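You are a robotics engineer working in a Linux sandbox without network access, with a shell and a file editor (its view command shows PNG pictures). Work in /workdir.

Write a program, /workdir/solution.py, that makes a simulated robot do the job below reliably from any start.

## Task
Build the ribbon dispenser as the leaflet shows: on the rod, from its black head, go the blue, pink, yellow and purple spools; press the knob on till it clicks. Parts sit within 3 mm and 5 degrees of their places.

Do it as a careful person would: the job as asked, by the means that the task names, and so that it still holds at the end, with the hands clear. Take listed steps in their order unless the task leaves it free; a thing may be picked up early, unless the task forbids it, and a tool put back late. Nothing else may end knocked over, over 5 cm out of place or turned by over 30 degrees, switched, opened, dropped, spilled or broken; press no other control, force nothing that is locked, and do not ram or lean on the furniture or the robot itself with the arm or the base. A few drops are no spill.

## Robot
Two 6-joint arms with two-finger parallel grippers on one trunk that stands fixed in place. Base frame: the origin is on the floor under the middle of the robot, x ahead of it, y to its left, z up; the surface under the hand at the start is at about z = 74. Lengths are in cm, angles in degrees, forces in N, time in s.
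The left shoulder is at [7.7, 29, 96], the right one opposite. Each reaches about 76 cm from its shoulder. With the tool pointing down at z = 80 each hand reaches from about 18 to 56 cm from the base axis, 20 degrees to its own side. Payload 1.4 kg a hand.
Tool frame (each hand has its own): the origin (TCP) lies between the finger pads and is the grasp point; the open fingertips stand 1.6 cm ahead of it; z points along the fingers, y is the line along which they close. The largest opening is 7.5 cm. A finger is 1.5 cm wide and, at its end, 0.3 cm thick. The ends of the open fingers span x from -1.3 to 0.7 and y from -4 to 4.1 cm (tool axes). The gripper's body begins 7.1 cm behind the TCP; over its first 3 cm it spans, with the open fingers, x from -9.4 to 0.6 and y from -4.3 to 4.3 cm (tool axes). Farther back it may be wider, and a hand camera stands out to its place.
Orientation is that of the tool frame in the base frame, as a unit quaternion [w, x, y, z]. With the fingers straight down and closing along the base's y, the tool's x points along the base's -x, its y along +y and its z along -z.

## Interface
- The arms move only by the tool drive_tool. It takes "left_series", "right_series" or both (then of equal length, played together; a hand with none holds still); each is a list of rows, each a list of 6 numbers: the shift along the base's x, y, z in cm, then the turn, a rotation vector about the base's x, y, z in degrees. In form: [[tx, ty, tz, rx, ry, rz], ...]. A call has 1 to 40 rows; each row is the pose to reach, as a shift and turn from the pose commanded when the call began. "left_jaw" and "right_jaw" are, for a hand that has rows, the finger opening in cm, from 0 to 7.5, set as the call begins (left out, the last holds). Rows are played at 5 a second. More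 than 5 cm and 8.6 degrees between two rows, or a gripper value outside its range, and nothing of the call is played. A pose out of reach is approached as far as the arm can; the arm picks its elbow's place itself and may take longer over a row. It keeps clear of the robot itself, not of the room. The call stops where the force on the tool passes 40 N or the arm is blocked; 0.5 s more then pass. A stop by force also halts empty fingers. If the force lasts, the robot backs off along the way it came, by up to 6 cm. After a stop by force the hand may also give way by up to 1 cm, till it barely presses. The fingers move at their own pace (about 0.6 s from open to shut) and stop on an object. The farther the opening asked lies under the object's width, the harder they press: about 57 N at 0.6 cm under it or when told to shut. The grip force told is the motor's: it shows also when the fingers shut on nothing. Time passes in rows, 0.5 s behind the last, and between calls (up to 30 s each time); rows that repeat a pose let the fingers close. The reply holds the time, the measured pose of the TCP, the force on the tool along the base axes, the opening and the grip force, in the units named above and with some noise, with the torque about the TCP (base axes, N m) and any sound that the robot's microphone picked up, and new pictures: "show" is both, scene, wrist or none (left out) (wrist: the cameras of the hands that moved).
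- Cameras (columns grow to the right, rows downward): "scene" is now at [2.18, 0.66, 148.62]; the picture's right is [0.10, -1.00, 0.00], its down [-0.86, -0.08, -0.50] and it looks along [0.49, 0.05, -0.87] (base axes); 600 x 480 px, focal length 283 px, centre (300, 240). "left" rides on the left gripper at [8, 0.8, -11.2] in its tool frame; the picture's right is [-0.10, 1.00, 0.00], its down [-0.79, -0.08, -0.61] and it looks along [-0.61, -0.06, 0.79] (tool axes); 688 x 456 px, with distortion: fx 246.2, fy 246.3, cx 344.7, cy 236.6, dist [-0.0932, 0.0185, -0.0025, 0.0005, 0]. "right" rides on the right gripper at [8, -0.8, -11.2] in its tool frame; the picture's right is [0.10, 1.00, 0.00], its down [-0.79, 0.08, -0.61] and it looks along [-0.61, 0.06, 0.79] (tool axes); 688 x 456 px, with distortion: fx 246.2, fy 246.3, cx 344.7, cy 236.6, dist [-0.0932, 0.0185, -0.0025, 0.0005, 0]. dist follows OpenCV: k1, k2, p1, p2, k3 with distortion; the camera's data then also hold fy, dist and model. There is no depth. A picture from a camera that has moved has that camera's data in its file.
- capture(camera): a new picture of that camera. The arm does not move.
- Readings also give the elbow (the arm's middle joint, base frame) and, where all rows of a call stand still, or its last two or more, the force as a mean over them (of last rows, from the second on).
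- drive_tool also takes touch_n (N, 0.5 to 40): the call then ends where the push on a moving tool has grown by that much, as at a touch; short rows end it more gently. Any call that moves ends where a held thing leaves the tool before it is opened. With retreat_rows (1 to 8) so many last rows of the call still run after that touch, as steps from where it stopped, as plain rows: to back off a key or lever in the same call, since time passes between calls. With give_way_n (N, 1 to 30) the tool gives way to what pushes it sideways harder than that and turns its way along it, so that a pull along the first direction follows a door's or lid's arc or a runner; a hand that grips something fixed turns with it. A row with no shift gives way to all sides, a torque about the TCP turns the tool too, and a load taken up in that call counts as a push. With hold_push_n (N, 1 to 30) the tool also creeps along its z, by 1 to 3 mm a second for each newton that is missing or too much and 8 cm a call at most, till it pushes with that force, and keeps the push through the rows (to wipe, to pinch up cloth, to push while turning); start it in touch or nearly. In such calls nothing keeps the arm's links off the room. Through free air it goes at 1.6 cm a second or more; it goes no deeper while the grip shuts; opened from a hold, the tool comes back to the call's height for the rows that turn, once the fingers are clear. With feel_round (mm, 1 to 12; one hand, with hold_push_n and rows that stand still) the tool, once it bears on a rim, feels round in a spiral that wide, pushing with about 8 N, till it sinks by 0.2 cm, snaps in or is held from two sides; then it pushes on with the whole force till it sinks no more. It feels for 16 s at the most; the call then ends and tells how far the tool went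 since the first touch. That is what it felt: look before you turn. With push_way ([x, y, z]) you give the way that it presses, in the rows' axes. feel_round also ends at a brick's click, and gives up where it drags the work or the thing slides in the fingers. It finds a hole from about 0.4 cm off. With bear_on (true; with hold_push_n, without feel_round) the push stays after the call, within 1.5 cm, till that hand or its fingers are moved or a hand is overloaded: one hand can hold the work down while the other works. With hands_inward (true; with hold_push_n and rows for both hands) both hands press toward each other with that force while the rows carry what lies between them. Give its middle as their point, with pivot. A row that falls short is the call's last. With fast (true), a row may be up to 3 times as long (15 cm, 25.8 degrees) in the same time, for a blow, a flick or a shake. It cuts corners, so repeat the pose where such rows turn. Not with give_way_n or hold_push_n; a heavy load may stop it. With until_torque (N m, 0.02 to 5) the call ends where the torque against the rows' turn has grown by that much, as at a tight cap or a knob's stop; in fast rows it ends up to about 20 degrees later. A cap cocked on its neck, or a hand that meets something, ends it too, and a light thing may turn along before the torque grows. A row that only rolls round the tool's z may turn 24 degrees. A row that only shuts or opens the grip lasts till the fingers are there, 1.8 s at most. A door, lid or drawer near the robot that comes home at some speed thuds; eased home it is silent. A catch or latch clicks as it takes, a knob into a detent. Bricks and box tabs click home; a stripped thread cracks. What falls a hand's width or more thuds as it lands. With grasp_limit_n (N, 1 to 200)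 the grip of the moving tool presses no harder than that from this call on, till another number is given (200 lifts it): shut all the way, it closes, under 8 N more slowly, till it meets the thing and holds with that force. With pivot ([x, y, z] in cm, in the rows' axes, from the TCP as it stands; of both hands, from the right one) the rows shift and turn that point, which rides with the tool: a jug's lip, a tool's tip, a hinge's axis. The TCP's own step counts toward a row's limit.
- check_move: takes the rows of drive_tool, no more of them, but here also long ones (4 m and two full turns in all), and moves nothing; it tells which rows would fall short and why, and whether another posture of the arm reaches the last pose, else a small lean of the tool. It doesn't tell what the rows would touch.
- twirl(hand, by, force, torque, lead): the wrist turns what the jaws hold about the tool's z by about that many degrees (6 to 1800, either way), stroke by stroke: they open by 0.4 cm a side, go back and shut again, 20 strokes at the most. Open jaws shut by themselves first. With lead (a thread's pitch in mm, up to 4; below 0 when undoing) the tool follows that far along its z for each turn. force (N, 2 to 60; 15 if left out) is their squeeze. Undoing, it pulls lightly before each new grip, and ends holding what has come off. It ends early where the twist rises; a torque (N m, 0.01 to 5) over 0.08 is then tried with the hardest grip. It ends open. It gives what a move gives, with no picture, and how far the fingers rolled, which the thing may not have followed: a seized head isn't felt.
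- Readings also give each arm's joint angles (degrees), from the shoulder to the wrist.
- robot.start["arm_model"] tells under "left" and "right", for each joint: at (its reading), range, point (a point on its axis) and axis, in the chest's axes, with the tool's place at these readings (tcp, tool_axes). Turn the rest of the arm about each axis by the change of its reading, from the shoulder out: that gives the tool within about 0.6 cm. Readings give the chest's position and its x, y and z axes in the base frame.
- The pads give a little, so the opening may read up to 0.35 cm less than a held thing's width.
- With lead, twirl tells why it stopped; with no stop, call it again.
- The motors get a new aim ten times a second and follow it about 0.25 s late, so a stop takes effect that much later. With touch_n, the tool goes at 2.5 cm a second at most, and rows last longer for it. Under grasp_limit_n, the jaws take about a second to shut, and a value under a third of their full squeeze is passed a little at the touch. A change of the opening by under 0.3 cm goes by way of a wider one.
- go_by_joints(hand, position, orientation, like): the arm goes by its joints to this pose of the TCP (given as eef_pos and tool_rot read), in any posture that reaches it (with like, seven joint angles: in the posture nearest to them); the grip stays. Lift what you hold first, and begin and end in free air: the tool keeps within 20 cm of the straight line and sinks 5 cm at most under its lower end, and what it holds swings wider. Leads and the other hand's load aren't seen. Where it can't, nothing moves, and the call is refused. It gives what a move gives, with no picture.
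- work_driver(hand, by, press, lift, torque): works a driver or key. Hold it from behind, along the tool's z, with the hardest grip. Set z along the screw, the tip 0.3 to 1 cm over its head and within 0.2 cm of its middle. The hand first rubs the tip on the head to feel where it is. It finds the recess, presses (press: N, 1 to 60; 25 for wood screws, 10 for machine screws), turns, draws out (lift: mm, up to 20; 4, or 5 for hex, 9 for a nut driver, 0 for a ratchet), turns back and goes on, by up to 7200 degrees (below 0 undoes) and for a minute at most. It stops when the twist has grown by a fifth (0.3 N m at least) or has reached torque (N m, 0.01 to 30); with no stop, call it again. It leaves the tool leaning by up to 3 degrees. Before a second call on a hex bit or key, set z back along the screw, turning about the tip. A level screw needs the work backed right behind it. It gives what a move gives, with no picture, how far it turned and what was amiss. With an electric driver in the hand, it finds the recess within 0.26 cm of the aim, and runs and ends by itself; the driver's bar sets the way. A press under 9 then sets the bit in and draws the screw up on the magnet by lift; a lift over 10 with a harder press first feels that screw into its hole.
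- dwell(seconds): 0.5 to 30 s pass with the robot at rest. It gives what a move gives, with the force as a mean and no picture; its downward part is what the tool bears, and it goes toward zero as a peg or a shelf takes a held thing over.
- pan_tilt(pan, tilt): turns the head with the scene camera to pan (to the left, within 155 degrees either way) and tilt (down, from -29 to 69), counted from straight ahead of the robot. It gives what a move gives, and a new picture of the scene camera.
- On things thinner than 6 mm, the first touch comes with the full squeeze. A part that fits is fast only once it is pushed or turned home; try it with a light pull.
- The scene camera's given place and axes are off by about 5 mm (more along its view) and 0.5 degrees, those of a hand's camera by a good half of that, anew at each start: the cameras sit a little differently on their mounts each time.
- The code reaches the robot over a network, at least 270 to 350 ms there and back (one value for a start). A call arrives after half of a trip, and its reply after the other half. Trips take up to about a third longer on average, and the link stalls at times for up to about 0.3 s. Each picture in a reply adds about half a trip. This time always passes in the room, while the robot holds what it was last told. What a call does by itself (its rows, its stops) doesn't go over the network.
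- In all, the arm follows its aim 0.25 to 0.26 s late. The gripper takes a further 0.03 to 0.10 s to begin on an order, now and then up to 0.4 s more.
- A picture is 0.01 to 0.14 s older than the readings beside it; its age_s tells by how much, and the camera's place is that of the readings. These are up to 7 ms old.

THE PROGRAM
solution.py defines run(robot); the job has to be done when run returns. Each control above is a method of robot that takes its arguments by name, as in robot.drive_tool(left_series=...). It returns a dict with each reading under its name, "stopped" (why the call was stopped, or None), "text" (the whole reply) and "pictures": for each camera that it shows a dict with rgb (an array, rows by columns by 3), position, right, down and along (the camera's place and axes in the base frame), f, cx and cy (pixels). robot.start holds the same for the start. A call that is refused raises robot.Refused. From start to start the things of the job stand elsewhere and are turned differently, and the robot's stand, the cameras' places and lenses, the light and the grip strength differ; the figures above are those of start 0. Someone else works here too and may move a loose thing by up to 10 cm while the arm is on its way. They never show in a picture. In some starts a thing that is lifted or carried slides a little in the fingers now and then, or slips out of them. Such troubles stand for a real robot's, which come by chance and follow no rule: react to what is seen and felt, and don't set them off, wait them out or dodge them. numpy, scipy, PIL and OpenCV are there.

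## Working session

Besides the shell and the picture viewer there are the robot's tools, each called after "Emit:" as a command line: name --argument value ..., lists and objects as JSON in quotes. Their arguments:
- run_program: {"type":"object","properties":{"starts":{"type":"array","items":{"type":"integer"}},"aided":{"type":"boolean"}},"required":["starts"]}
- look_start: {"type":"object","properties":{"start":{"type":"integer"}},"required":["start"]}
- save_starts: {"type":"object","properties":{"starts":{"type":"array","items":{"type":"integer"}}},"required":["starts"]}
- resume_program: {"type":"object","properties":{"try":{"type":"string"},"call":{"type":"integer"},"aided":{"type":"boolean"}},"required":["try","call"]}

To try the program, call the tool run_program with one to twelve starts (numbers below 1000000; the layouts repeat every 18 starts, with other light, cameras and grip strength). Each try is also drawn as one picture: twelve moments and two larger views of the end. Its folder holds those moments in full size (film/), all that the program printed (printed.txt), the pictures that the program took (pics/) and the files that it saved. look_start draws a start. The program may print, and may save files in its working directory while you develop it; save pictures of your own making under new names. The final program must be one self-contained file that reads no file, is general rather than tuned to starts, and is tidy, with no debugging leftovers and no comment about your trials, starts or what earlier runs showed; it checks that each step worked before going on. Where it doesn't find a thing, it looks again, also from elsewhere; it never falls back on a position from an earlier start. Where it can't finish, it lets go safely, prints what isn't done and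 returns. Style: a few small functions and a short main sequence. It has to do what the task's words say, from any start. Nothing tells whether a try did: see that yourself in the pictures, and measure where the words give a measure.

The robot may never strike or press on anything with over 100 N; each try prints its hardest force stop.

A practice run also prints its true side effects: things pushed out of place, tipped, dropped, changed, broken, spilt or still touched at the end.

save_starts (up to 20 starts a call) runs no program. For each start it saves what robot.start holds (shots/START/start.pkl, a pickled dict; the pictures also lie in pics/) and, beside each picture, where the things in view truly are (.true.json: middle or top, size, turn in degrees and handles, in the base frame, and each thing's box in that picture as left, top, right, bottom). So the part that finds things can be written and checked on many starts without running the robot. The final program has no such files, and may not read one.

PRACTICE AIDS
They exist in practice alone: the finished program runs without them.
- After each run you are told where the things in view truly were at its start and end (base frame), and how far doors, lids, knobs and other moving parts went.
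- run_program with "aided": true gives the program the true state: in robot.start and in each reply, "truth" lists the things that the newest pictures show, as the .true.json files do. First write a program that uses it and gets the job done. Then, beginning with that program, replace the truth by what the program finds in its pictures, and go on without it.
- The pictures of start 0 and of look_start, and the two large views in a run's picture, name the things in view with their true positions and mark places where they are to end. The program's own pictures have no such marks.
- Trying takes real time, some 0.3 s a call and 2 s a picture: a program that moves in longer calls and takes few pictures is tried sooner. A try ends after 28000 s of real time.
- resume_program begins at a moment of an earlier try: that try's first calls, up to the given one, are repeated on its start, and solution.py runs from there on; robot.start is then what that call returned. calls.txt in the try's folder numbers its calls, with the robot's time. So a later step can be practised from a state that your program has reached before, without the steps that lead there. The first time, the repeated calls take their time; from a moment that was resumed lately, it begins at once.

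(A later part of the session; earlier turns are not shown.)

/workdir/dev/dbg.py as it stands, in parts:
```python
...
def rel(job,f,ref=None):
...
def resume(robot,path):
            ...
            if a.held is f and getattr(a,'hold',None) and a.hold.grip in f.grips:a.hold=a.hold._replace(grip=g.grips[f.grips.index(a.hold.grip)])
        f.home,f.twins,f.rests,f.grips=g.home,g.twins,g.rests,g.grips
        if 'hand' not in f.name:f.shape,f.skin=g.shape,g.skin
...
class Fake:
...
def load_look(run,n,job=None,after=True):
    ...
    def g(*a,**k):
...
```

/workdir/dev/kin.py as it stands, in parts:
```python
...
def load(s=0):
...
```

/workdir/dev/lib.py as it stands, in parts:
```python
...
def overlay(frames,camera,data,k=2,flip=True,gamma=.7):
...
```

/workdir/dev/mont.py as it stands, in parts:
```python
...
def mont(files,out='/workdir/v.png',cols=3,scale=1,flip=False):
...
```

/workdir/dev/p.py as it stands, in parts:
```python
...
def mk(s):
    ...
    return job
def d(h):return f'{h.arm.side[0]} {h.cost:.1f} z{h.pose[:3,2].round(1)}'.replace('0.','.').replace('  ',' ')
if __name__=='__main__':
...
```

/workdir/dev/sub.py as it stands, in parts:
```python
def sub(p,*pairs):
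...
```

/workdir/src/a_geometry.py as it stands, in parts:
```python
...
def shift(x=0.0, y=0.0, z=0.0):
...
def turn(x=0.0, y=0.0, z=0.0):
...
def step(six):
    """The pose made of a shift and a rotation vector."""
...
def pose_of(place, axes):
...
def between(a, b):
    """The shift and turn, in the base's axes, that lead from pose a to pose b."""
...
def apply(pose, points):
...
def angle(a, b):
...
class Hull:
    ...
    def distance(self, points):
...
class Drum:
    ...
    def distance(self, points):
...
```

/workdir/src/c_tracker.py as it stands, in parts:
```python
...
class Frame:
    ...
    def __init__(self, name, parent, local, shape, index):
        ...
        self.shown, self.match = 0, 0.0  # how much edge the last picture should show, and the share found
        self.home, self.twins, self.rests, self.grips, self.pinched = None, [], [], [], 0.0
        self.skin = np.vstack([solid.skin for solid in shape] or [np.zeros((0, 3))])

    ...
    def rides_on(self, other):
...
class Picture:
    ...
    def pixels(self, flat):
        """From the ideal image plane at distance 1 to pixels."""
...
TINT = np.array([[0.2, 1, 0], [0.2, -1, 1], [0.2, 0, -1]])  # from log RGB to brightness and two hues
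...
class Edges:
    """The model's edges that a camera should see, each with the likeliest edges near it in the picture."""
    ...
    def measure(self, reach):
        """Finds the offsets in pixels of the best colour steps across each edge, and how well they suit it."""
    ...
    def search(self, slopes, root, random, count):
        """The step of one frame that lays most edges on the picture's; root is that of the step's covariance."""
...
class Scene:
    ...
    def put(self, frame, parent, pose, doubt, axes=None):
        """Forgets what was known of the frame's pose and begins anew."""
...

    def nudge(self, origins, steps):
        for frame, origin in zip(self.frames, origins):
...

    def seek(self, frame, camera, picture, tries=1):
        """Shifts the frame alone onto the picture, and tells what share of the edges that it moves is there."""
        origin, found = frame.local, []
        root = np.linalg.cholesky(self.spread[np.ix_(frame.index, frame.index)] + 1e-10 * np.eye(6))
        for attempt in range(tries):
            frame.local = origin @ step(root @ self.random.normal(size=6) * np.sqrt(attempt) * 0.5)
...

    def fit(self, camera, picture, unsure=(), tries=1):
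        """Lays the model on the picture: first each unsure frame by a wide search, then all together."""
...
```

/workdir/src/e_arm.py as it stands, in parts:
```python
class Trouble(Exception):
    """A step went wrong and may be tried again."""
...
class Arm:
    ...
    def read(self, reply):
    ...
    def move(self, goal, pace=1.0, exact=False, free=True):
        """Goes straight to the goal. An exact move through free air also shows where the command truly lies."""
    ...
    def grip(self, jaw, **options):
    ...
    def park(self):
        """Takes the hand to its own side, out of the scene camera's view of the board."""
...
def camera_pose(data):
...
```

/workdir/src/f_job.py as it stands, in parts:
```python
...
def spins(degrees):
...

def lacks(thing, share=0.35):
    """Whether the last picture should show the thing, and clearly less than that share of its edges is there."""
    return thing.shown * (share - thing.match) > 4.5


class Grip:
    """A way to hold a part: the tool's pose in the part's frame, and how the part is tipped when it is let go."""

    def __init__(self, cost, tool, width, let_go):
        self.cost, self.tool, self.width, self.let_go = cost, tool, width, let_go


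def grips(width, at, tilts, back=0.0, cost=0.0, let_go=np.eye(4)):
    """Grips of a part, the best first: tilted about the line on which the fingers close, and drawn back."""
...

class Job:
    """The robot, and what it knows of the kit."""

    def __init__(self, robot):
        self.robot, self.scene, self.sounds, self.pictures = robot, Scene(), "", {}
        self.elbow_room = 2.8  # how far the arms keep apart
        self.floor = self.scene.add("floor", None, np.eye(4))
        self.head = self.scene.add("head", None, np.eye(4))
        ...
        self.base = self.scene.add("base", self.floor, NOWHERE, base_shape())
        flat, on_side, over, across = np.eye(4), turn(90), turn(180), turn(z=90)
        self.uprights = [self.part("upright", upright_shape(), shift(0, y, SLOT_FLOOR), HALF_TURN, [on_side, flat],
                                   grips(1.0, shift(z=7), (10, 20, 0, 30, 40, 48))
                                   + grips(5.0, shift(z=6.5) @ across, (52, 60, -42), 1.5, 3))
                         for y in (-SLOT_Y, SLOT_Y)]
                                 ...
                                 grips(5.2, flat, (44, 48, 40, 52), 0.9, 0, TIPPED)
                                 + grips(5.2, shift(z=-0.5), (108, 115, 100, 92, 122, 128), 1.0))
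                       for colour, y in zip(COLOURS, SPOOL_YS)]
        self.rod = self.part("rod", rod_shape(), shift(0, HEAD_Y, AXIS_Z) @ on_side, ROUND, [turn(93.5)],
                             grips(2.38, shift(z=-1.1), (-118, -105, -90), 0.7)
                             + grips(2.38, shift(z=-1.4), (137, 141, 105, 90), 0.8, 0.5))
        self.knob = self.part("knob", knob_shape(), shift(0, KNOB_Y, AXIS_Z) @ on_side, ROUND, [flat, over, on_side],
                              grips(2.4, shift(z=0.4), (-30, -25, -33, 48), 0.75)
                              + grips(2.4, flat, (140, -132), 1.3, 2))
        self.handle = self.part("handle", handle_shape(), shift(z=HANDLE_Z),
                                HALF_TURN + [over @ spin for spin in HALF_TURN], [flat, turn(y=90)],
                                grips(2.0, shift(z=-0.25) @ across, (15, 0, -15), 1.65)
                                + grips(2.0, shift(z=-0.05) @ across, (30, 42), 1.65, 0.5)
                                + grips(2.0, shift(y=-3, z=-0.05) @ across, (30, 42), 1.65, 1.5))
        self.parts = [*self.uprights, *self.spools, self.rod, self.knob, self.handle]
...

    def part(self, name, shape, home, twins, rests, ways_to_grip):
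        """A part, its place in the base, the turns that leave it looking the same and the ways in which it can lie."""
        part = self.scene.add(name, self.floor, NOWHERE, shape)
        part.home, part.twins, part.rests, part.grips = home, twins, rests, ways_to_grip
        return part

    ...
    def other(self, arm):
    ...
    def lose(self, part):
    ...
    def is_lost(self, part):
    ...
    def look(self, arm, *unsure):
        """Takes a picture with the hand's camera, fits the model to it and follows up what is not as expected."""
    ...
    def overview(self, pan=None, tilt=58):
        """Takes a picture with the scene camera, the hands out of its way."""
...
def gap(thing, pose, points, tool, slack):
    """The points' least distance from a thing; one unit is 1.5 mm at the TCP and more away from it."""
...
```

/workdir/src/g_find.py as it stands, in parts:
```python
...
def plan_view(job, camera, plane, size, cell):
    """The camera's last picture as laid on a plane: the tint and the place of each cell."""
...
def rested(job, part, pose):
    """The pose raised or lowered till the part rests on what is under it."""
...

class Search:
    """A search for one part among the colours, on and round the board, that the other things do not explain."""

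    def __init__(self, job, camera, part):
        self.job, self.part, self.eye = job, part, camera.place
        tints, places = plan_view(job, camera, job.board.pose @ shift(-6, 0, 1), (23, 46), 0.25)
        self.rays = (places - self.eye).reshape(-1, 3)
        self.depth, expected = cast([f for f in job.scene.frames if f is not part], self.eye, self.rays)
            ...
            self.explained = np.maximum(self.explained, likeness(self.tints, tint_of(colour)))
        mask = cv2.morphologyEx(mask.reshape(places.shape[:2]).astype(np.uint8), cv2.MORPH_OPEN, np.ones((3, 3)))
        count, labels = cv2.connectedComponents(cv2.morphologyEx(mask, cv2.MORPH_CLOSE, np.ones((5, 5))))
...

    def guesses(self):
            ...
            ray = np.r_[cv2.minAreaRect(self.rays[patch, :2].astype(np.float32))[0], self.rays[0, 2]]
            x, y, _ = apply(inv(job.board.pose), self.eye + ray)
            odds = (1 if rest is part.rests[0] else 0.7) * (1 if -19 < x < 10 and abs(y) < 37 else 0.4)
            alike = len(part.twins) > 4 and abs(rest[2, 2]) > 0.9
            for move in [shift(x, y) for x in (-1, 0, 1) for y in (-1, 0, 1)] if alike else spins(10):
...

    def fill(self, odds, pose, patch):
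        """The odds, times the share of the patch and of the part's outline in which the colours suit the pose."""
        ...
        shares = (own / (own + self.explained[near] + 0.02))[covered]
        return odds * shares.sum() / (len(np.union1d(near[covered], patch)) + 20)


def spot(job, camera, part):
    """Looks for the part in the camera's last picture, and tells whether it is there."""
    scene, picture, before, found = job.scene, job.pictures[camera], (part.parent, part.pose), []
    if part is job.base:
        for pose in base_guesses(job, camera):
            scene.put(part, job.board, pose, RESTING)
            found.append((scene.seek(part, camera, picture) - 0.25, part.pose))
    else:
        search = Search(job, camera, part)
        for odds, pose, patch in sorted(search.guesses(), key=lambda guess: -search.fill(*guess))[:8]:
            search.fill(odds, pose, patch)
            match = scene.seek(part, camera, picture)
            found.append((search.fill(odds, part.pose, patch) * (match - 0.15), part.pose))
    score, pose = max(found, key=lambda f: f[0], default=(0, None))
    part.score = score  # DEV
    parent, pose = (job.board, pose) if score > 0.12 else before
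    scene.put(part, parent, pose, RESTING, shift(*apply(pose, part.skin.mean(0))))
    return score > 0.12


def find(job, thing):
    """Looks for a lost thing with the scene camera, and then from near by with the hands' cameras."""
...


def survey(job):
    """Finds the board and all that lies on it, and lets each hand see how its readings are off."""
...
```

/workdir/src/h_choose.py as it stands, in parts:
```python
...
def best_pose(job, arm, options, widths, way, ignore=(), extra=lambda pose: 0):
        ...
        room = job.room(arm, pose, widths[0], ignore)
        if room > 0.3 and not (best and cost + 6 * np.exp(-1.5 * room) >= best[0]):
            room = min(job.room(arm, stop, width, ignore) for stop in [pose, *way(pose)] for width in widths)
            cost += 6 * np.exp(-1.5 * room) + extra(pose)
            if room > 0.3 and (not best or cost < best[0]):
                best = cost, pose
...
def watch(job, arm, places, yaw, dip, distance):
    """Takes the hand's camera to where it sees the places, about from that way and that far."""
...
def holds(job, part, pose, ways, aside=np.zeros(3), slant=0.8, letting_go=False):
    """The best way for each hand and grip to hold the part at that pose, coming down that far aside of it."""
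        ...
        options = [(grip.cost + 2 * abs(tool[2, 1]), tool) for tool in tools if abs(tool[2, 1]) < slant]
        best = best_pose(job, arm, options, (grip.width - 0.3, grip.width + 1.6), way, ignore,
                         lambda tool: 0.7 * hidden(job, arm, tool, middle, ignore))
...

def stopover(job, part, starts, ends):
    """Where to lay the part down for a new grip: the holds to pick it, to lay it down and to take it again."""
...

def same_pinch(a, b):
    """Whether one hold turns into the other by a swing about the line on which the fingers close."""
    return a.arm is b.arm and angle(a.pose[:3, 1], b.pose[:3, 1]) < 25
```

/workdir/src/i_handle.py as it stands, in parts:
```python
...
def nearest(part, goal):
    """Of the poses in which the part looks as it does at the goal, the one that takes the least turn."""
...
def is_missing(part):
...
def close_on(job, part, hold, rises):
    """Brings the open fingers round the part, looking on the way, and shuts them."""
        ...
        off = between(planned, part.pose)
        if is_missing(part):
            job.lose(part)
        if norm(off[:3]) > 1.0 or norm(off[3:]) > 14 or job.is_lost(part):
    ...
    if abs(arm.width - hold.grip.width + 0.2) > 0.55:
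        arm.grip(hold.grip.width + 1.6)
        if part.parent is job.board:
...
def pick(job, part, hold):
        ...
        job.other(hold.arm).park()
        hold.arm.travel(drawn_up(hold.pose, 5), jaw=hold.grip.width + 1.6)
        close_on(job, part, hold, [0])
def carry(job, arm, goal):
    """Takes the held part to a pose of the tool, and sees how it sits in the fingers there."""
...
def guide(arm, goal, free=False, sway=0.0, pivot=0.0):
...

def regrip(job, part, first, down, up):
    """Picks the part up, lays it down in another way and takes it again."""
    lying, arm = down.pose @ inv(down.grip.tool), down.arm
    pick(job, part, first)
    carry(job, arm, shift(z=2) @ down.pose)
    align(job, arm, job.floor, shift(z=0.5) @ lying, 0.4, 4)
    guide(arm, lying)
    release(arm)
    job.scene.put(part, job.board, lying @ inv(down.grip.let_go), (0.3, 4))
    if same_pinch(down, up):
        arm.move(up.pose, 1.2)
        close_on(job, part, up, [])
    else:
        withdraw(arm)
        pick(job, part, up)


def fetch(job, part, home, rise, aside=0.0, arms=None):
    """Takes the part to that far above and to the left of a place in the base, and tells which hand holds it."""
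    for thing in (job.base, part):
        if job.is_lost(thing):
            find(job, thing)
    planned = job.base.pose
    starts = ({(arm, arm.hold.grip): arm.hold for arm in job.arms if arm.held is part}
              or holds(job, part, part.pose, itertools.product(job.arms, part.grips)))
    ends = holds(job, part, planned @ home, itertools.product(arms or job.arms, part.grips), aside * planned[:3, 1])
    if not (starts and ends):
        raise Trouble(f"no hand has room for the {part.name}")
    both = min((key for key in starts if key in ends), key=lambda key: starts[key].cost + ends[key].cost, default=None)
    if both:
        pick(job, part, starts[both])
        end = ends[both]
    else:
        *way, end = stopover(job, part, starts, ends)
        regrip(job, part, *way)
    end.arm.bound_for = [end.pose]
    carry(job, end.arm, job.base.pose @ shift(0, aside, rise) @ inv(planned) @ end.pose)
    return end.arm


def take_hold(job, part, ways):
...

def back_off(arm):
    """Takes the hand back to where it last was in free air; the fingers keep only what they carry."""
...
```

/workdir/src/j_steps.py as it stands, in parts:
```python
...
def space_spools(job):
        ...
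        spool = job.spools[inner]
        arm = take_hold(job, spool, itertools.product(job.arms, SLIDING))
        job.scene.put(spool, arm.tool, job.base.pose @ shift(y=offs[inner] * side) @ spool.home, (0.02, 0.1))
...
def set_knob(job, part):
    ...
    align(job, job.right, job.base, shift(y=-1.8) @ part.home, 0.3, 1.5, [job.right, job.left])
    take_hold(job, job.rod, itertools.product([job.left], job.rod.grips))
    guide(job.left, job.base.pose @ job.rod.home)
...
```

```bash
cd /workdir && cat dev/sub.py && cp -r src /tmp/src_034 && python3 - <<'E'
import sys; sys.path.insert(0,'dev')
from sub import sub
sub('src/g_find.py',
('''        self.job, self.part, self.eye = job, part, camera.place
        tints, places = plan_view(job, camera, job.board.pose @ shift(-6, 0, 1), (23, 46), 0.25)
''','''        self.job, self.part, self.eye, self.camera, self.picture = job, part, camera.place, camera, job.pictures[camera]
        self.arms = [(frame, frame.local) for frame in job.scene.frames if not frame.rides_on(job.floor)]
        self.plane = job.board.pose @ shift(-4, 0, 1)
        tints, places = plan_view(job, camera, self.plane, self.SIZE, self.CELL)
'''),
('''that the other things do not explain."""

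''','''that the other things do not explain."""
    SIZE, CELL = np.array([25, 46]), 0.25

'''),
('''        mask = cv2.morphologyEx(mask.reshape''','''        self.evidence = np.log(0.3 + 2 * own / (own + self.explained + 0.02)).reshape(places.shape[:2])
        self.evidence[np.isnan(tints[..., 0])] = 0
        mask = cv2.morphologyEx(mask.reshape'''),
('''        return odds * shares.sum() / (len(np.union1d(near[covered], patch)) + 20)

''','''        return odds * shares.sum() / (len(np.union1d(near[covered], patch)) + 20)

    def support(self, clouds):
        """For each cloud of points that fill the part, how much the colours behind it speak for it."""
        eye = apply(inv(self.plane), self.eye)
        rays = apply(inv(self.plane), clouds) - eye
        far = np.maximum(rays[..., 2] / -eye[2], 0.1)
        spots = eye[:2] + rays[..., :2] / far[..., None]
        cells = tuple(np.moveaxis((np.clip(spots, -self.SIZE, self.SIZE) + self.SIZE) / self.CELL + 0.5, -1, 0).astype(int))
        seen = (far < self.depth.reshape(self.evidence.shape)[cells]) & (np.abs(spots) < self.SIZE).all(-1)
        spots = (spots - spots.mean(1, keepdims=True)) * far[..., None]
        area = np.sqrt(np.linalg.det(spots.transpose(0, 2, 1) @ spots))
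        return np.where(seen, self.evidence[cells], -0.1).mean(1) * np.sqrt(area)

    def revisit(self):
        """Puts the hands' models where they were for this picture."""
        for frame, local in self.arms:
            frame.local = local
        return self.camera, self.picture

'''),
('''def find(job, thing):''','''def tumbled(job, part, views):
    """Poses of any kind that suit the colours in all views, bred from random ones."""
    random, middle = job.scene.random, part.skin.mean(0)
    points = random.uniform(part.skin.min(0), part.skin.max(0), (600, 3))
    points = points[np.min([solid.distance(points) for solid in part.shape], 0) < 0][:90] - middle
    places = np.array([view.eye + ray * (1 + random.uniform(0, 9) * random.random() / ray[2])
                       for view in views for patch in view.patches for ray in view.rays[random.choice(patch, 150)]])
    if not len(places):
        return []
    turns, scores = Rotation.random(len(places), random).as_matrix(), np.full(len(places), -np.inf)
    for size in np.geomspace(1.5, 0.08, 120):
        shifts, twists = random.normal(size=(2, len(places), 3)) * size * random.random((len(places), 1))
        new = places + shifts, Rotation.from_rotvec(twists * 0.4).as_matrix() @ turns
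        score = sum(view.support(points @ new[1].transpose(0, 2, 1) + new[0][:, None]) for view in views)
        better = score > scores
        places[better], turns[better], scores[better] = new[0][better], new[1][better], score[better]
        keep = np.argsort(-scores)[:max(60, int(0.95 * len(scores)))]
        places, turns, scores = places[keep], turns[keep], scores[keep]
    poses = []
    for pose in (pose_of(place, axes.T) @ shift(*-middle) for place, axes in zip(places, turns)):
        if all(cdist(apply(pose, part.skin), apply(other, part.skin)).min(1).max() > 0.7 for other in poses):
            poses.append(pose)
    return poses[:6]


def spot_fallen(job, part, views):
    """Looks for a part that may lie in any way, in several views at once, and tells how well it suits them."""
    def suits(pose):
        part.local = inv(job.board.pose) @ pose
        edges = [Edges(job.scene.frames, *view.revisit(), part).measure(4) for view in views]
        found = sum(e.weight @ e.nearest(np.zeros(len(e.weight)), 1.3)[1] for e in edges)
        return found / (sum(e.weight.sum() for e in edges) + 15) * max(view.fill(1, pose, []) for view in views) ** 0.5

    found, middle = [], shift(*part.shape[0].skin.mean(0))
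    for pose in [part.pose] * (not job.is_lost(part)) + tumbled(job, part, views):
        for view, doubt in zip(views[-2:] * 2, ((0.4, 8), (0.2, 4), (0.1, 2), (0.05, 1))):
            job.scene.put(part, job.board, pose, doubt, pose @ middle)
            job.scene.seek(part, *view.revisit())
            pose = part.pose
        found += [(suits(way), way) for way in (pose, pose @ middle @ turn(180) @ inv(middle))]
    score, pose = max(found, key=lambda f: f[0], default=(0, NOWHERE))
    part.found = found  # DEV
    job.scene.put(part, job.board, pose, (0.15, 2.5), pose @ middle)
    return score


def find(job, thing):'''))
E
cat > dev/t2.py <<'E'
import sys; sys.path.insert(0,'/workdir/dev')
from dbg import *
# t2.py RUN snapshot partindex scene_n look_n...
run,snap_,k,sn,*ls=sys.argv[1:]
job=resume(None,f'runs/{run}/{snap_}.pkl');part=job.parts[int(k)];views=[];ims=[]
load_look(run,int(ls[0]),job);job.lose(part)
d=pickle.load(open(f'runs/{run}/s{int(sn):04d}.pkl','rb'));job.pictures[job.camera]=Picture(d)
for a in job.arms:a.reading.local=shift(26,43*a.sign,96)@DOWN
views.append(Search(job,job.camera,part));pics=[d]
for n in ls:
    job,arm,pic,u,truth=load_look(run,int(n),job);job.lose(part);views.append(Search(job,arm.camera,part));pics.append(pic)
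t=time.time();s=spot_fallen(job,part,views);print(s,rel(job,part,job.board),apply(part.pose,part.skin.mean(0)),time.time()-t)
for s,p in part.found:print('%.2f'%s,between(np.eye(4),inv(job.board.pose)@p))
print([(t['name'],t['centre']) for t in truth or [] if part.name in t['name']])
for v,pic in zip(views,pics):
    cam,P=v.revisit();s=apply(inv(cam.pose)@part.pose,part.skin.mean(0));c=P.pixels(s[:2]/s[2]).round().astype(int);H=90
    c=np.clip(c,H,np.array(pic['rgb'].shape[1::-1])-H)
    im=overlay(job.scene.frames,cam,pic,flip=False)[2*(c[1]-H):2*(c[1]+H),2*(c[0]-H):2*(c[0]+H)]
    ev=np.clip(v.evidence*100+128,0,255).astype('uint8')[::-1,::-1][:,:360]
    ims.append(np.vstack([im[::-1,::-1] if cam is not job.camera else im,np.dstack([ev]*3)]))
mont(ims,cols=4)
E
python3 dev/t2.py 034_start3 tr18 0 24 26 29 31
```

```text
def sub(p,*pairs):
    s=open(p).read()
    for a,b in pairs:
        assert s.count(a)==1,(p,a,s.count(a))
        s=s.replace(a,b)
    open(p,'w').write(s)
0.4049853227089391 [  4.66  19.35   2.12  81.81   3.85 154.35] [55.75 19.98 79.59] 3.7720654010772705
0.19 [  3.28  20.42   1.48  95.    -1.66 141.58]
0.20 [  11.45   19.46    4.89  -11.19 -111.98   -1.31]
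0.34 [  12.03   19.31    7.12   -6.46 -124.02    3.09]
0.40 [  4.66  19.35   2.12  81.81   3.85 154.35]
0.22 [  3.2   20.67   2.23  94.32  11.23 135.02]
0.20 [  11.53   20.33    5.34  -17.48 -109.22    9.09]
0.17 [  2.6   19.     2.58 100.72  22.03 134.67]
0.18 [  11.13   19.87    4.95  -12.08 -105.41   17.25]
0.27 [   3.23   20.13    2.32 -109.49   13.25 -137.31]
0.25 [  11.89   19.47    4.25    4.46 -102.6    -9.9 ]
0.29 [   4.12   19.64   -0.04  -69.17    2.   -158.83]
0.30 [  10.63   19.87    6.03    8.54 -132.74   -1.67]
[('dispenser upright', [50.0, 16.5, 80.0]), ('dispenser upright', [55.6, 19.6, 79.6])]
```

View /workdir/v.png

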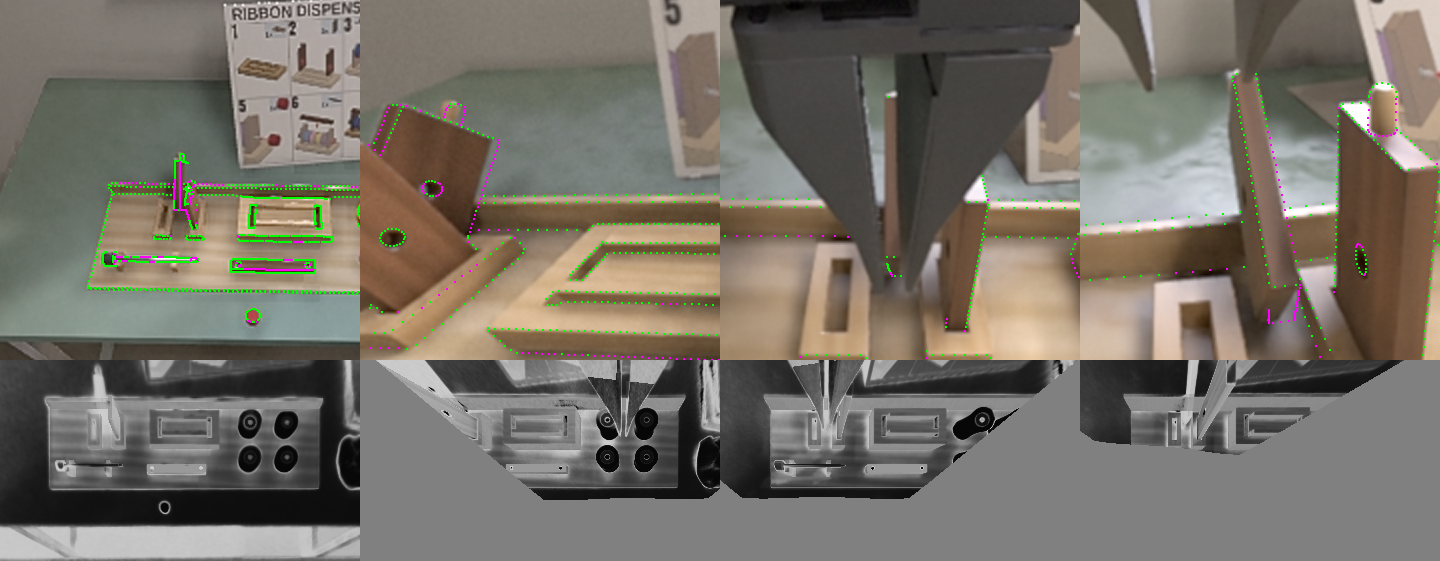

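```bash
cd /workdir && python3 - <<'E'
import sys; sys.path.insert(0,'dev')
from sub import sub
s=open('src/g_find.py').read()
a=s.index('def spot_fallen');b=s.index('def survey')
s=s[:a]+'''def outline(job, part, views, reach):
    """The part's edges in all views taken together, and their slopes."""
    edges = [Edges(job.scene.frames, *view.revisit(), part).measure(reach) for view in views]
    edges = [each for each in edges if len(each.weight)] or edges
    slopes = np.vstack([each.slopes(part) for each in edges])
    for name in ("offsets", "quality", "weight"):
        setattr(edges[0], name, np.concatenate([getattr(each, name) for each in edges]))
    return edges[0], slopes


def spot_fallen(job, part, views):
    """Looks for a part that may lie in any way, in several views at once, and tells how well it suits them."""
    scene, found, middle = job.scene, [], shift(*part.shape[0].skin.mean(0))
    for pose in [part.pose] * (not job.is_lost(part)) + tumbled(job, part, views):
        for doubt in (0.5, 0.3, 0.12):
            scene.put(part, job.board, pose, (doubt, 18 * doubt), pose @ middle)
            edges, slopes = outline(job, part, views, int(4 + 40 * doubt))
            pose = pose @ step(edges.search(slopes, scene.root(part), scene.random, 30))
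        for way in (pose, pose @ middle @ turn(180) @ inv(middle)):
            filled = max(view.fill(1, way, []) for view in views)
            edges, slopes = outline(job, part, views, 4)
            found.append((edges.weight @ edges.nearest(slopes[:, 0] * 0, 1.3)[1] / (edges.weight.sum() + 15)
                          * np.sqrt(filled), way))
    score, pose = max(found, key=lambda f: f[0], default=(0, NOWHERE))
    part.found = found  # DEV
    scene.put(part, job.board if score else job.floor, pose, (0.15, 2.5), pose @ middle)
    return score


def find(job, thing):
    """Looks for a lost thing with the scene camera, and then from several sides with the hands' cameras."""
    job.overview()
    job.scene.fit(job.camera, job.pictures[job.camera], [job.camera])
    views = [Search(job, job.camera, thing)]
    if not spot(job, job.camera, thing) and thing is not job.base:
        spot_fallen(job, thing, views)
    stations = [(None, 50), (None, -10), (-20, 10), (20, 10), (-3, 50), (3, 50), (None, 70), (None, 20)]
    for count, (y, yaw) in enumerate(stations):
        place = apply(thing.pose, thing.skin.mean(0))
        if y or job.is_lost(thing):
            place = apply(job.board.pose, (-2, y or (-1) ** count * 10, 1))
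        arm = job.left if place[1] > job.board.place[1] else job.right
        job.other(arm).park()
        watch(job, arm, [place + Z], -yaw * arm.sign, 55, 25)
        job.look(arm)
        if thing is job.base:
            score = spot(job, arm.camera, thing)
        else:
            views.append(Search(job, arm.camera, thing))
            score = spot_fallen(job, thing, views) * (count > 0)
        if score > 0.47 - 0.03 * count:
            job.scene.fit(arm.camera, job.pictures[arm.camera])
            return
    job.lose(thing)
    raise Trouble(f"the {thing.name} was not found")


'''+s[b:]
open('src/g_find.py','w').write(s)
sub('src/g_find.py',
('''        self.evidence = np.log(0.3 + 2 * own / (own + self.explained + 0.02)).reshape(places.shape[:2])
        self.evidence[np.isnan(tints[..., 0])] = 0
''','''        self.evidence = np.log(0.2 + 2 * own ** 2 / (own ** 2 + self.explained ** 2 + 0.002)).reshape(places.shape[:2])
        self.evidence[np.isnan(tints[..., 0])] = 0
'''),
("SIZE, CELL = np.array([25, 46]), 0.25","SIZE, CELL = np.array([22, 46]), 0.25"),
("shift(-4, 0, 1)","shift(1, 0, 1)"))
sub('src/c_tracker.py',
('''        origin, found = frame.local, []
        root = np.linalg.cholesky(self.spread[np.ix_(frame.index, frame.index)] + 1e-10 * np.eye(6))
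''','''        origin, root, found = frame.local, self.root(frame), []
'''),
('''    def nudge(self''','''    def root(self, frame):
        return np.linalg.cholesky(self.spread[np.ix_(frame.index, frame.index)] + 1e-10 * np.eye(6))

    def nudge(self'''))
E
python3 dev/t2.py 034_start3 tr18 0 24 26 29 31; python3 - <<'E'
import sys; sys.path.insert(0,'/workdir/dev')
from p import *
ims=[]
for s in (1,3,6,13,5,7):
    job=mk(s);d=job.robot.start['pictures']['scene'];job.head.local=camera_pose(d);job.pictures[job.camera]=Picture(d)
    t,pl=plan_view(job,job.camera,job.board.pose@shift(0,0,-.6),(35,60),.25)
    im=np.nan_to_num(np.exp(t@inv(TINT))-2).clip(0,255).astype('uint8');im[[56,232],::3]=(255,0,0);im[::3,[56,424]]=(255,0,0)
    ims.append(im[::-1,::-1].copy())
mont(ims,'/workdir/m0.png')
E
```

```text
0.5203386334506054 [ 4.75 19.68  2.08  1.12 54.81  1.41] [55.79 20.3  79.63] 4.088364362716675
0.42 [  12.01   19.59    7.21 -158.77   -1.36   82.37]
0.52 [ 4.73 19.68  2.08  1.17 54.83  0.9 ]
0.28 [  3.47  19.37   1.4   76.68   4.7  154.5 ]
0.23 [  10.56   19.29    6.79   -9.24 -126.96    3.86]
0.32 [  11.98   19.71    8.2     2.01 -145.54    3.85]
0.31 [   6.96   19.21    0.87  -52.78   -4.51 -170.45]
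0.52 [   4.74   19.68    2.1   -82.37    1.64 -158.48]
0.42 [  12.03   19.63    7.21    1.71 -125.06   -1.29]
0.30 [ 4.   20.07  2.17  8.55 71.56  6.51]
0.28 [  12.45   19.62    4.92 -139.17   -9.15  100.65]
0.52 [ 4.75 19.68  2.08  1.12 54.81  1.41]
0.42 [  12.03   19.63    7.21 -158.83   -2.12   82.35]
[('dispenser upright', [50.0, 16.5, 80.0]), ('dispenser upright', [55.6, 19.6, 79.6])]
```

View /workdir/m0.png

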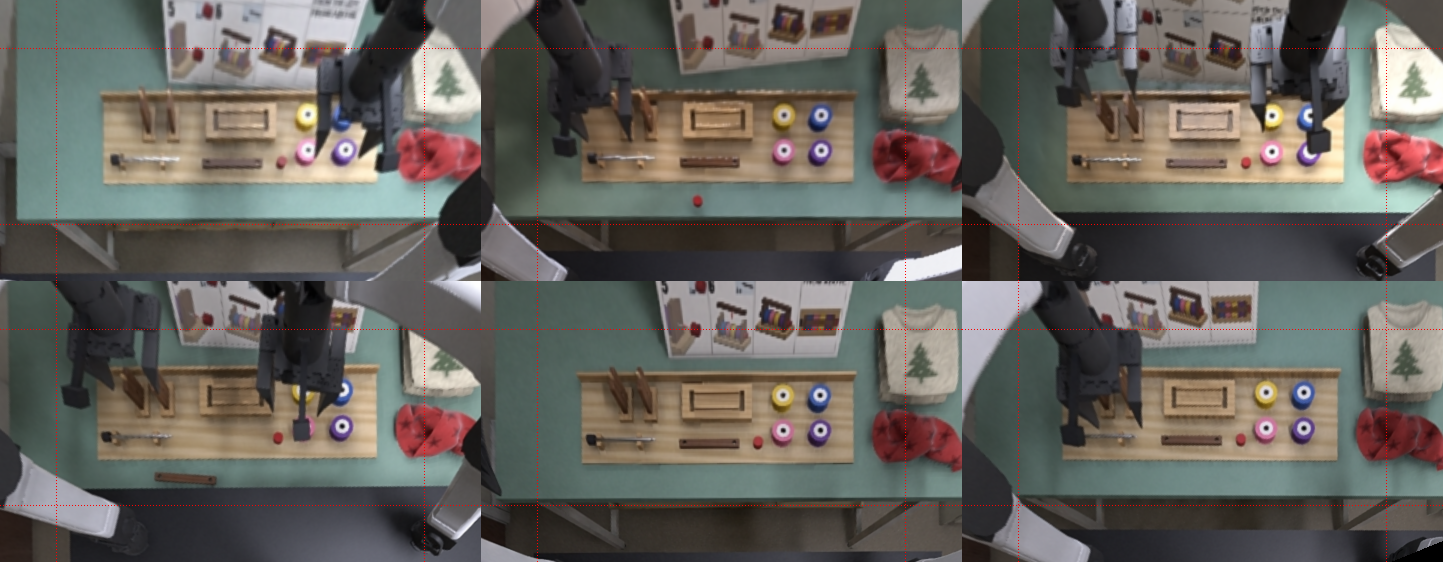

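```bash
cd /workdir && python3 - <<'E'
import sys; sys.path.insert(0,'dev')
from sub import sub
sub('src/g_find.py',
('''        better = score > scores
''','''        score -= np.abs(score) * (1 - likelihood(job, new[0]))
        better = score > scores
'''),
('''            x, y, _ = apply(inv(job.board.pose), self.eye + ray)
            odds = (1 if rest is part.rests[0] else 0.7) * (1 if -19 < x < 10 and abs(y) < 37 else 0.4)
''','''            odds = (1 if rest is part.rests[0] else 0.7) * likelihood(job, self.eye + ray)
'''),
('''class Search:''','''def likelihood(job, places):
    """Parts are less likely behind and beside the board, where other things lie."""
    x, y, _ = apply(inv(job.board.pose), places).T
    return np.where((-19 < x) & (x < 11) & (np.abs(y) < 37), 1, 0.4)


class Search:'''))
sub('src/c_tracker.py',
("self.home, self.twins, self.rests, self.grips, self.pinched = None, [], [], [], 0.0","self.home, self.twins, self.rests, self.grips, self.odd_grips, self.pinched = None, [], [], [], [], 0.0"))
sub('src/f_job.py',
('''    def __init__(self, cost, tool, width, let_go):
        self.cost, self.tool, self.width, self.let_go = cost, tool, width, let_go
''','''    def __init__(self, cost, tool, width, let_go, spare=1.6):
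        self.cost, self.tool, self.width, self.let_go, self.opening = cost, tool, width, let_go, width + spare
'''),
('''class Job:''','''def odd_grips(width, places, back, let_go=np.eye(4)):
    """Grips from all round with the fingers only just open, for a part that has fallen."""
    return [Grip(4, at @ turn(y=tilt) @ DOWN @ shift(z=-back), width, let_go, 0.9)
            for at in places for tilt in range(0, 360, 20)]


class Job:'''),
("HALF_TURN, [on_side, flat],","HALF_TURN,\n                                   [on_side, flat, on_edge],"),
("flat, on_side, over, across = np.eye(4), turn(90), turn(180), turn(z=90)","flat, on_side, on_edge, over, across = np.eye(4), turn(90), turn(y=90), turn(180), turn(z=90)"),
("(52, 60, -42), 1.5, 3))","""(52, 60, -42), 1.5, 3),
                                   odd_grips(1.0, [shift(1.2, 0, z) for z in (1.4, 3.3, 7.5)], 0)
                                   + odd_grips(5.0, [shift(z=z) @ across for z in (1.8, 4.4, 7)], 1.5))"""),
("(108, 115, 100, 92, 122, 128), 1.0))","""(108, 115, 100, 92, 122, 128), 1.0)
                                 + grips(5.2, shift(z=-0.3), (92,), 1.1, 1.5),
                                 odd_grips(5.2, [flat], 1.1) + odd_grips(2.6, [shift(1.6) @ on_side], 0.5))"""),
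("(137, 141, 105, 90), 0.8, 0.5))","""(137, 141, 105, 90), 0.8, 0.5),
                             odd_grips(2.38, [shift(z=-0.9)], 0.9) + odd_grips(0.8, [shift(z=z) for z in (3, 6, 9)], 1.35))"""),
("(140, -132), 1.3, 2))","""(140, -132), 1.3, 2),
                              odd_grips(2.4, [flat], 1.2) + odd_grips(1.8, [on_side], 1.0)[:1])"""),
("[flat, turn(y=90)],","[flat, on_edge],"),
("(30, 42), 1.65, 1.5))","""(30, 42), 1.65, 1.5),
                                odd_grips(2.0, [shift(y=y) @ across for y in (0, 3, 6)], 1.5)
                                + odd_grips(1.2, [shift(-0.3, y) @ on_edge @ across for y in (0, 4)], 0.9, TOPPLING))"""),
("twins, rests, ways_to_grip):","twins, rests, usual_grips, other_grips):"),
("        part.home, part.twins, part.rests, part.grips = home, twins, rests, ways_to_grip\n","        part.home, part.twins, part.rests, part.grips, part.odd_grips = home, twins, rests, usual_grips, other_grips\n"),
('''

def lacks''','''TOPPLING = shift(1, 0, -0.6) @ turn(y=45) @ shift(-1, 0, 0.6)  # a handle let go like this falls flat


def lacks'''))
s=open('src/h_choose.py').read()
a=s.index('def stopover');b=s.index('def same_pinch')
s=s[:a]+'''def best_of(found, count):
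    return dict(sorted(found.items(), key=lambda item: item[1].cost)[:count])


def free_poses(job, part):
    """The ways in which the part could lie on the board clear of other things, the nearest first."""
    others = [thing for thing in [job.board, job.base, *job.parts] if thing is not part]
    places = sorted((apply(job.board.pose, (x, y, 0)) for x in (-6.5, -3.5, 0.5, 4) for y in range(-30, 31, 3)),
                    key=lambda place: norm(place - part.place) + norm(place - job.base.place) / 2)
    places += [apply(job.board.pose, (-13.5, y, -BOARD_THICK)) for y in (15, -15, 25, -25, 0)]
    for place, rest, yaw in itertools.product(places, part.rests, spins(30)):
        pose = rested(job, part, shift(*place) @ yaw @ rest @ shift(*-part.skin.mean(0)))
        points = apply(pose, part.skin)
        level = np.c_[points[:, :2], np.full(len(points), job.board.place[2] + 1.1)]
        x, y, _ = np.abs(apply(inv(job.board.pose), level)).T
        if ((x.max() < 10 and y.max() < 33.5 or x.min() > 11 and x.max() < 16)
                and min(gap(thing, thing.pose, level, pose, 1.0) for thing in others) > 0):
            yield pose


def stopover(job, part, starts, ends):
    """Where to lay the part down for a new grip: the holds to pick it, to lay it down and, if any, to take it again."""
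    best, tried = (np.inf,), 0
    least = sum(min(hold.cost for hold in found.values()) for found in (starts, ends))
    for pose in free_poses(job, part):
        firsts = holds(job, part, pose, starts, slant=0.75 if part is job.handle else 0.2, letting_go=True)
        seconds = firsts and holds(job, part, pose, ends, slant=0.2)
        for a, down in firsts.items():
            onward = [(up.cost + ends[b].cost + 6 * (not same_pinch(down, up)), up) for b, up in seconds.items()]
            cost, up = min(onward, key=lambda way: way[0], default=(30, None))
            best = min(best, (starts[a].cost + down.cost + cost, starts[a], down, up), key=lambda way: way[0])
        tried += bool(seconds) + bool(firsts) / 4
        if best[0] < least + 1 + tried / 6:
            break
    return best[1:]


'''+s[b:]
open('src/h_choose.py','w').write(s)
sub('src/h_choose.py',
("(grip.width - 0.3, grip.width + 1.6)","(grip.width - 0.3, grip.opening)"),
("        if room > 0.3 and not (best","        if room > job.least_room and not (best"),
("            if room > 0.3 and (not best","            if room > job.least_room and (not best"),
("return a.arm is b.arm and angle(a.pose[:3, 1], b.pose[:3, 1]) < 25","return (a.arm is b.arm and a.grip.width == b.grip.width and angle(a.pose[:3, 1], b.pose[:3, 1]) < 25\n            and norm(a.pose[:3, 3] - b.pose[:3, 3]) < 2.5)"))
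sub('src/f_job.py',("        self.elbow_room = 2.8  # how far the arms keep apart\n","        self.elbow_room, self.least_room = 2.8, 0.3  # how far the arms keep apart, and a hand from things\n"))
s=open('src/i_handle.py').read()
a=s.index('def regrip');b=s.index('def back_off')
s=s[:a]+'''def regrip(job, part, first, down, up):
    """Picks the part up, lays it down in another way and, if there is a hold for that, takes it again."""
    lying, arm = down.pose @ inv(down.grip.tool), down.arm
    pick(job, part, first)
    carry(job, arm, shift(z=2) @ down.pose)
    align(job, arm, job.floor, shift(z=0.5) @ lying, 0.4, 2 if part in job.uprights else 4)
    guide(arm, lying)
    release(arm)
    job.scene.put(part, job.board, lying @ inv(down.grip.let_go), (0.3, 4))
    if up and same_pinch(down, up):
        arm.move(up.pose, 1.2)
        return close_on(job, part, up, [])
    withdraw(arm)
    if up:
        pick(job, part, up)


def ever_closer(job):
    """Lets the hand come nearer to other things from round to round, and in the last ones brush them."""
    try:
        for job.least_room in (0.3, -0.2, -1.2):
            yield
    finally:
        job.least_room = 0.3


def plan(job, part, goal, aside, arms):
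    """The holds by which the part comes into a hand, and those in which it can then be set at the goal."""
    for _ in ever_closer(job):
        held = {(arm, arm.hold.grip): arm.hold for arm in job.arms if arm.held is part}
        starts = held or holds(job, part, part.pose, itertools.product(job.arms, part.grips))
        ends = holds(job, part, goal, itertools.product(arms, part.grips), aside)
        both = [key for key in starts if key in ends]
        if both:
            return [starts[min(both, key=lambda key: starts[key].cost + ends[key].cost)]], ends
        if not held and not any(hold.cost < 4.5 for hold in starts.values()):
            starts |= holds(job, part, part.pose, itertools.product(job.arms, part.odd_grips))
        way = starts and ends and stopover(job, part, best_of(starts, 8), ends)
        if way:
            return way, ends
    raise Trouble(f"there is no way to grip the {part.name}")


def fetch(job, part, home, rise, aside=0.0, arms=None):
    """Takes the part to that far above and to the left of a place in the base, and tells which hand holds it."""
    for thing in (job.base, part):
        if job.is_lost(thing):
            find(job, thing)
    for _ in range(3):
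        planned = job.base.pose
        way, ends = plan(job, part, planned @ home, aside * planned[:3, 1], arms or job.arms)
        (pick if len(way) == 1 else regrip)(job, part, *way)
        if way[-1]:
            end = ends[way[-1].arm, way[-1].grip]
            end.arm.bound_for = [end.pose]
            carry(job, end.arm, job.base.pose @ shift(0, aside, rise) @ inv(planned) @ end.pose)
            return end.arm
    raise Trouble(f"the {part.name} cannot be taken as it must be held")


def take_hold(job, part, arms, ways):
    """Grips a part where it sits, and tells with which hand."""
    for _ in ever_closer(job):
        for hold in best_of(holds(job, part, part.pose, itertools.product(arms, ways)), 1).values():
            pick(job, part, hold)
            return hold.arm
    raise Trouble(f"no hand has room for the {part.name}")


'''+s[b:]
open('src/i_handle.py','w').write(s)
sub('src/i_handle.py',
("        if is_missing(part):\n            job.lose(part)","        if is_missing(part) and part.parent is job.board:\n            job.lose(part)"),
("arm.grip(hold.grip.width + 1.6)","arm.grip(hold.grip.opening)"),
("jaw=hold.grip.width + 1.6)","jaw=hold.grip.opening)"))
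sub('src/j_steps.py',
("take_hold(job, spool, itertools.product(job.arms, SLIDING))","take_hold(job, spool, job.arms, SLIDING)"),
("take_hold(job, job.rod, itertools.product([job.left], job.rod.grips))","take_hold(job, job.rod, [job.left], job.rod.grips)"))
sub('dev/dbg.py',("f.home,f.twins,f.rests,f.grips=g.home,g.twins,g.rests,g.grips","f.home,f.twins,f.rests,f.grips,f.odd_grips=g.home,g.twins,g.rests,g.grips,g.odd_grips"))
s=open('dev/p.py').read()
s=s[:s.index("def d(h)")]+'''def d(h,f=None):
    if h is None:return 'None'
    k='' if f is None else (f.grips+f.odd_grips).index(h.grip)
    return f'{h.arm.side[0]}{k} w{h.grip.width} c{h.cost:.1f} z{h.pose[:3,2].round(1)}'.replace('0.','.').replace('  ',' ')
GOAL=dict(zip(range(9),zip((0,0,-2.65,.15,0,.05,.5,0,0),(0,0,0,-3.3,-.35,0,15.5,-2.4,0))))
def show(job,f):
    y,a=GOAL[job.parts.index(f)];t=time.time();g=job.base.pose@shift(y=y)@f.home
    try:
        w,en=plan(job,f,g,a*Y,{'rod':[job.left],'knob':[job.right]}.get(f.name,job.arms))
        r=[d(h,f) for h in w]+([d(en[w[-1].arm,w[-1].grip])] if w[-1] else [])
        if len(w)>1:r+=[str(apply(inv(job.board.pose),w[1].pose[:3,3]).round(0)),w[2] and same_pinch(w[1],w[2])]
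    except Trouble as e:r=['NO WAY']
    print(f.name[:3],*r,'%.0fs'%(time.time()-t),sep=' | ',flush=True)
if __name__=='__main__':
  for s in map(int,sys.argv[1:]):
    job=mk(s);print('--',s)
    for f in job.parts:show(job,f);seat(job,f)
'''
open('dev/p.py','w').write(s)
E
python3 dev/p.py 1 & cat > dev/t1.py <<'E'
import sys; sys.path.insert(0,'/workdir/dev')
from p import *
job=resume(None,'runs/034_start1/step5.pkl');show(job,job.spools[3])
job=resume(None,'runs/034_start3/tr18.pkl');job.scene.put(job.parts[0],job.board,job.board.pose@step([4.75,19.68,2.08,1.12,54.81,1.41]),(.1,1));show(job,job.parts[0])
E
python3 dev/t1.py > /tmp/t1.txt; wait; cat /tmp/t1.txt
```

```text
-- 1
upr | r5 w1.0 c1.5 z[ .7 . -.7] | r w1.0 c1.3 z[ .7 . -.7] | 0s
upr | l4 w1.0 c1.0 z[ .6 . -.8] | l w1.0 c1.4 z[ .6 . -.8] | 0s
blu | r0 w5.2 c.7 z[ .7 -.1 -.7] | r0 w5.2 c.8 z[ .1 .5 -.9] | r4 w5.2 c.3 z[-. -.3 -1. ] | r w5.2 c1.3 z[ .2 .3 -.9] | [  4. -24.   4.] | True | 10s
pin | r1 w5.2 c.9 z[ .6 -.5 -.7] | r1 w5.2 c.7 z[-.  .4 -.9] | r4 w5.2 c.1 z[-. -.3 -1. ] | r w5.2 c1.6 z[ .2 .3 -.9] | [ -4. -15.   4.] | True | 12s
yel | r0 w5.2 c.7 z[ .7 .1 -.7] | r0 w5.2 c.5 z[-.  .5 -.9] | r4 w5.2 c1.1 z[ .1 -.3 -.9] | r w5.2 c2.1 z[ .1 .3 -.9] | [  4. -12.   4.] | True | 10s
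pur | r0 w5.2 c.7 z[ .6 .4 -.7] | r0 w5.2 c.0 z[-.  .5 -.9] | r10 w5.2 c1.5 z[-. -. -1.] | r w5.2 c3.8 z[ .3 . -1. ] | [ -4. -21.   4.] | True | 12s
rod | l3 w2.38 c.5 z[-. -.7 -.7] | l w2.38 c1.8 z[ .1 -.7 -.7] | 2s
kno | r0 w2.4 c1.8 z[-.1 .5 -.9] | r w2.4 c1.1 z[-.  .9 -.5] | 3s
han | r4 w2.0 c2.3 z[ .  .7 -.7] | r w2.0 c1.5 z[ .  .7 -.7] | 1s
pur | r0 w5.2 c.6 z[ .7 -.2 -.7] | r0 w5.2 c.0 z[-.  .5 -.9] | r10 w5.2 c1.5 z[-. -. -1.] | r w5.2 c4.6 z[ .4 . -.9] | [ -4. -21.   4.] | True | 12s
upr | NO WAY | 16s
```

```bash
cd /workdir && cat > dev/t1.py <<'E'
import sys; sys.path.insert(0,'/workdir/dev')
from p import *
job=resume(None,'runs/034_start3/tr18.pkl');f=job.parts[0];job.scene.put(f,job.board,job.board.pose@step([4.75,19.68,2.08,1.12,54.81,1.41]),(.1,1))
t=time.time()
st=holds(job,f,f.pose,itertools.product(job.arms,f.grips+f.odd_grips));print(time.time()-t)
for h in best_of(st,12).values():print(d(h,f))
P=list(free_poses(job,f));print(len(P),time.time()-t)
for p in P[:20]:print(between(np.eye(4),inv(job.board.pose)@p))
E
python3 dev/t1.py
```

```text
0.0976860523223877
l58 w1.0 c6.8 z[ .7 . -.7]
254 5.170413494110107
[ 4.   12.   -0.   -0.   -0.    0.23]
[ 4.   12.   -0.   -0.   -0.   30.23]
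[  4.    12.    -0.    -0.     0.   150.23]
[   4.     12.     -0.      0.     -0.   -179.77]
[   4.     12.     -0.      0.     -0.   -149.77]
[  4.    12.    -0.    -0.    -0.   -29.77]
[ 0.5  12.   -0.   -0.   -0.    0.23]
[ 0.5  12.   -0.   -0.   -0.   30.23]
[  0.5   12.    -0.    -0.     0.   150.23]
[   0.5    12.     -0.      0.     -0.   -179.77]
[   0.5    12.     -0.      0.     -0.   -149.77]
[  0.5   12.    -0.    -0.    -0.   -29.77]
[-4.61 11.98  2.5  -0.18 90.    0.18]
[   5.61   12.02    2.5   127.17    0.25 -127.17]
[-3.5  15.   -0.   -0.   -0.   60.23]
[-3.5  15.   -0.   -0.   -0.   90.23]
[  -3.5    15.     -0.      0.     -0.   -119.77]
[ -3.5   15.    -0.     0.    -0.   -89.77]
[-3.5  12.   -0.   -0.   -0.    0.23]
[ -3.5   12.    -0.    -0.    -0.   120.23]
```

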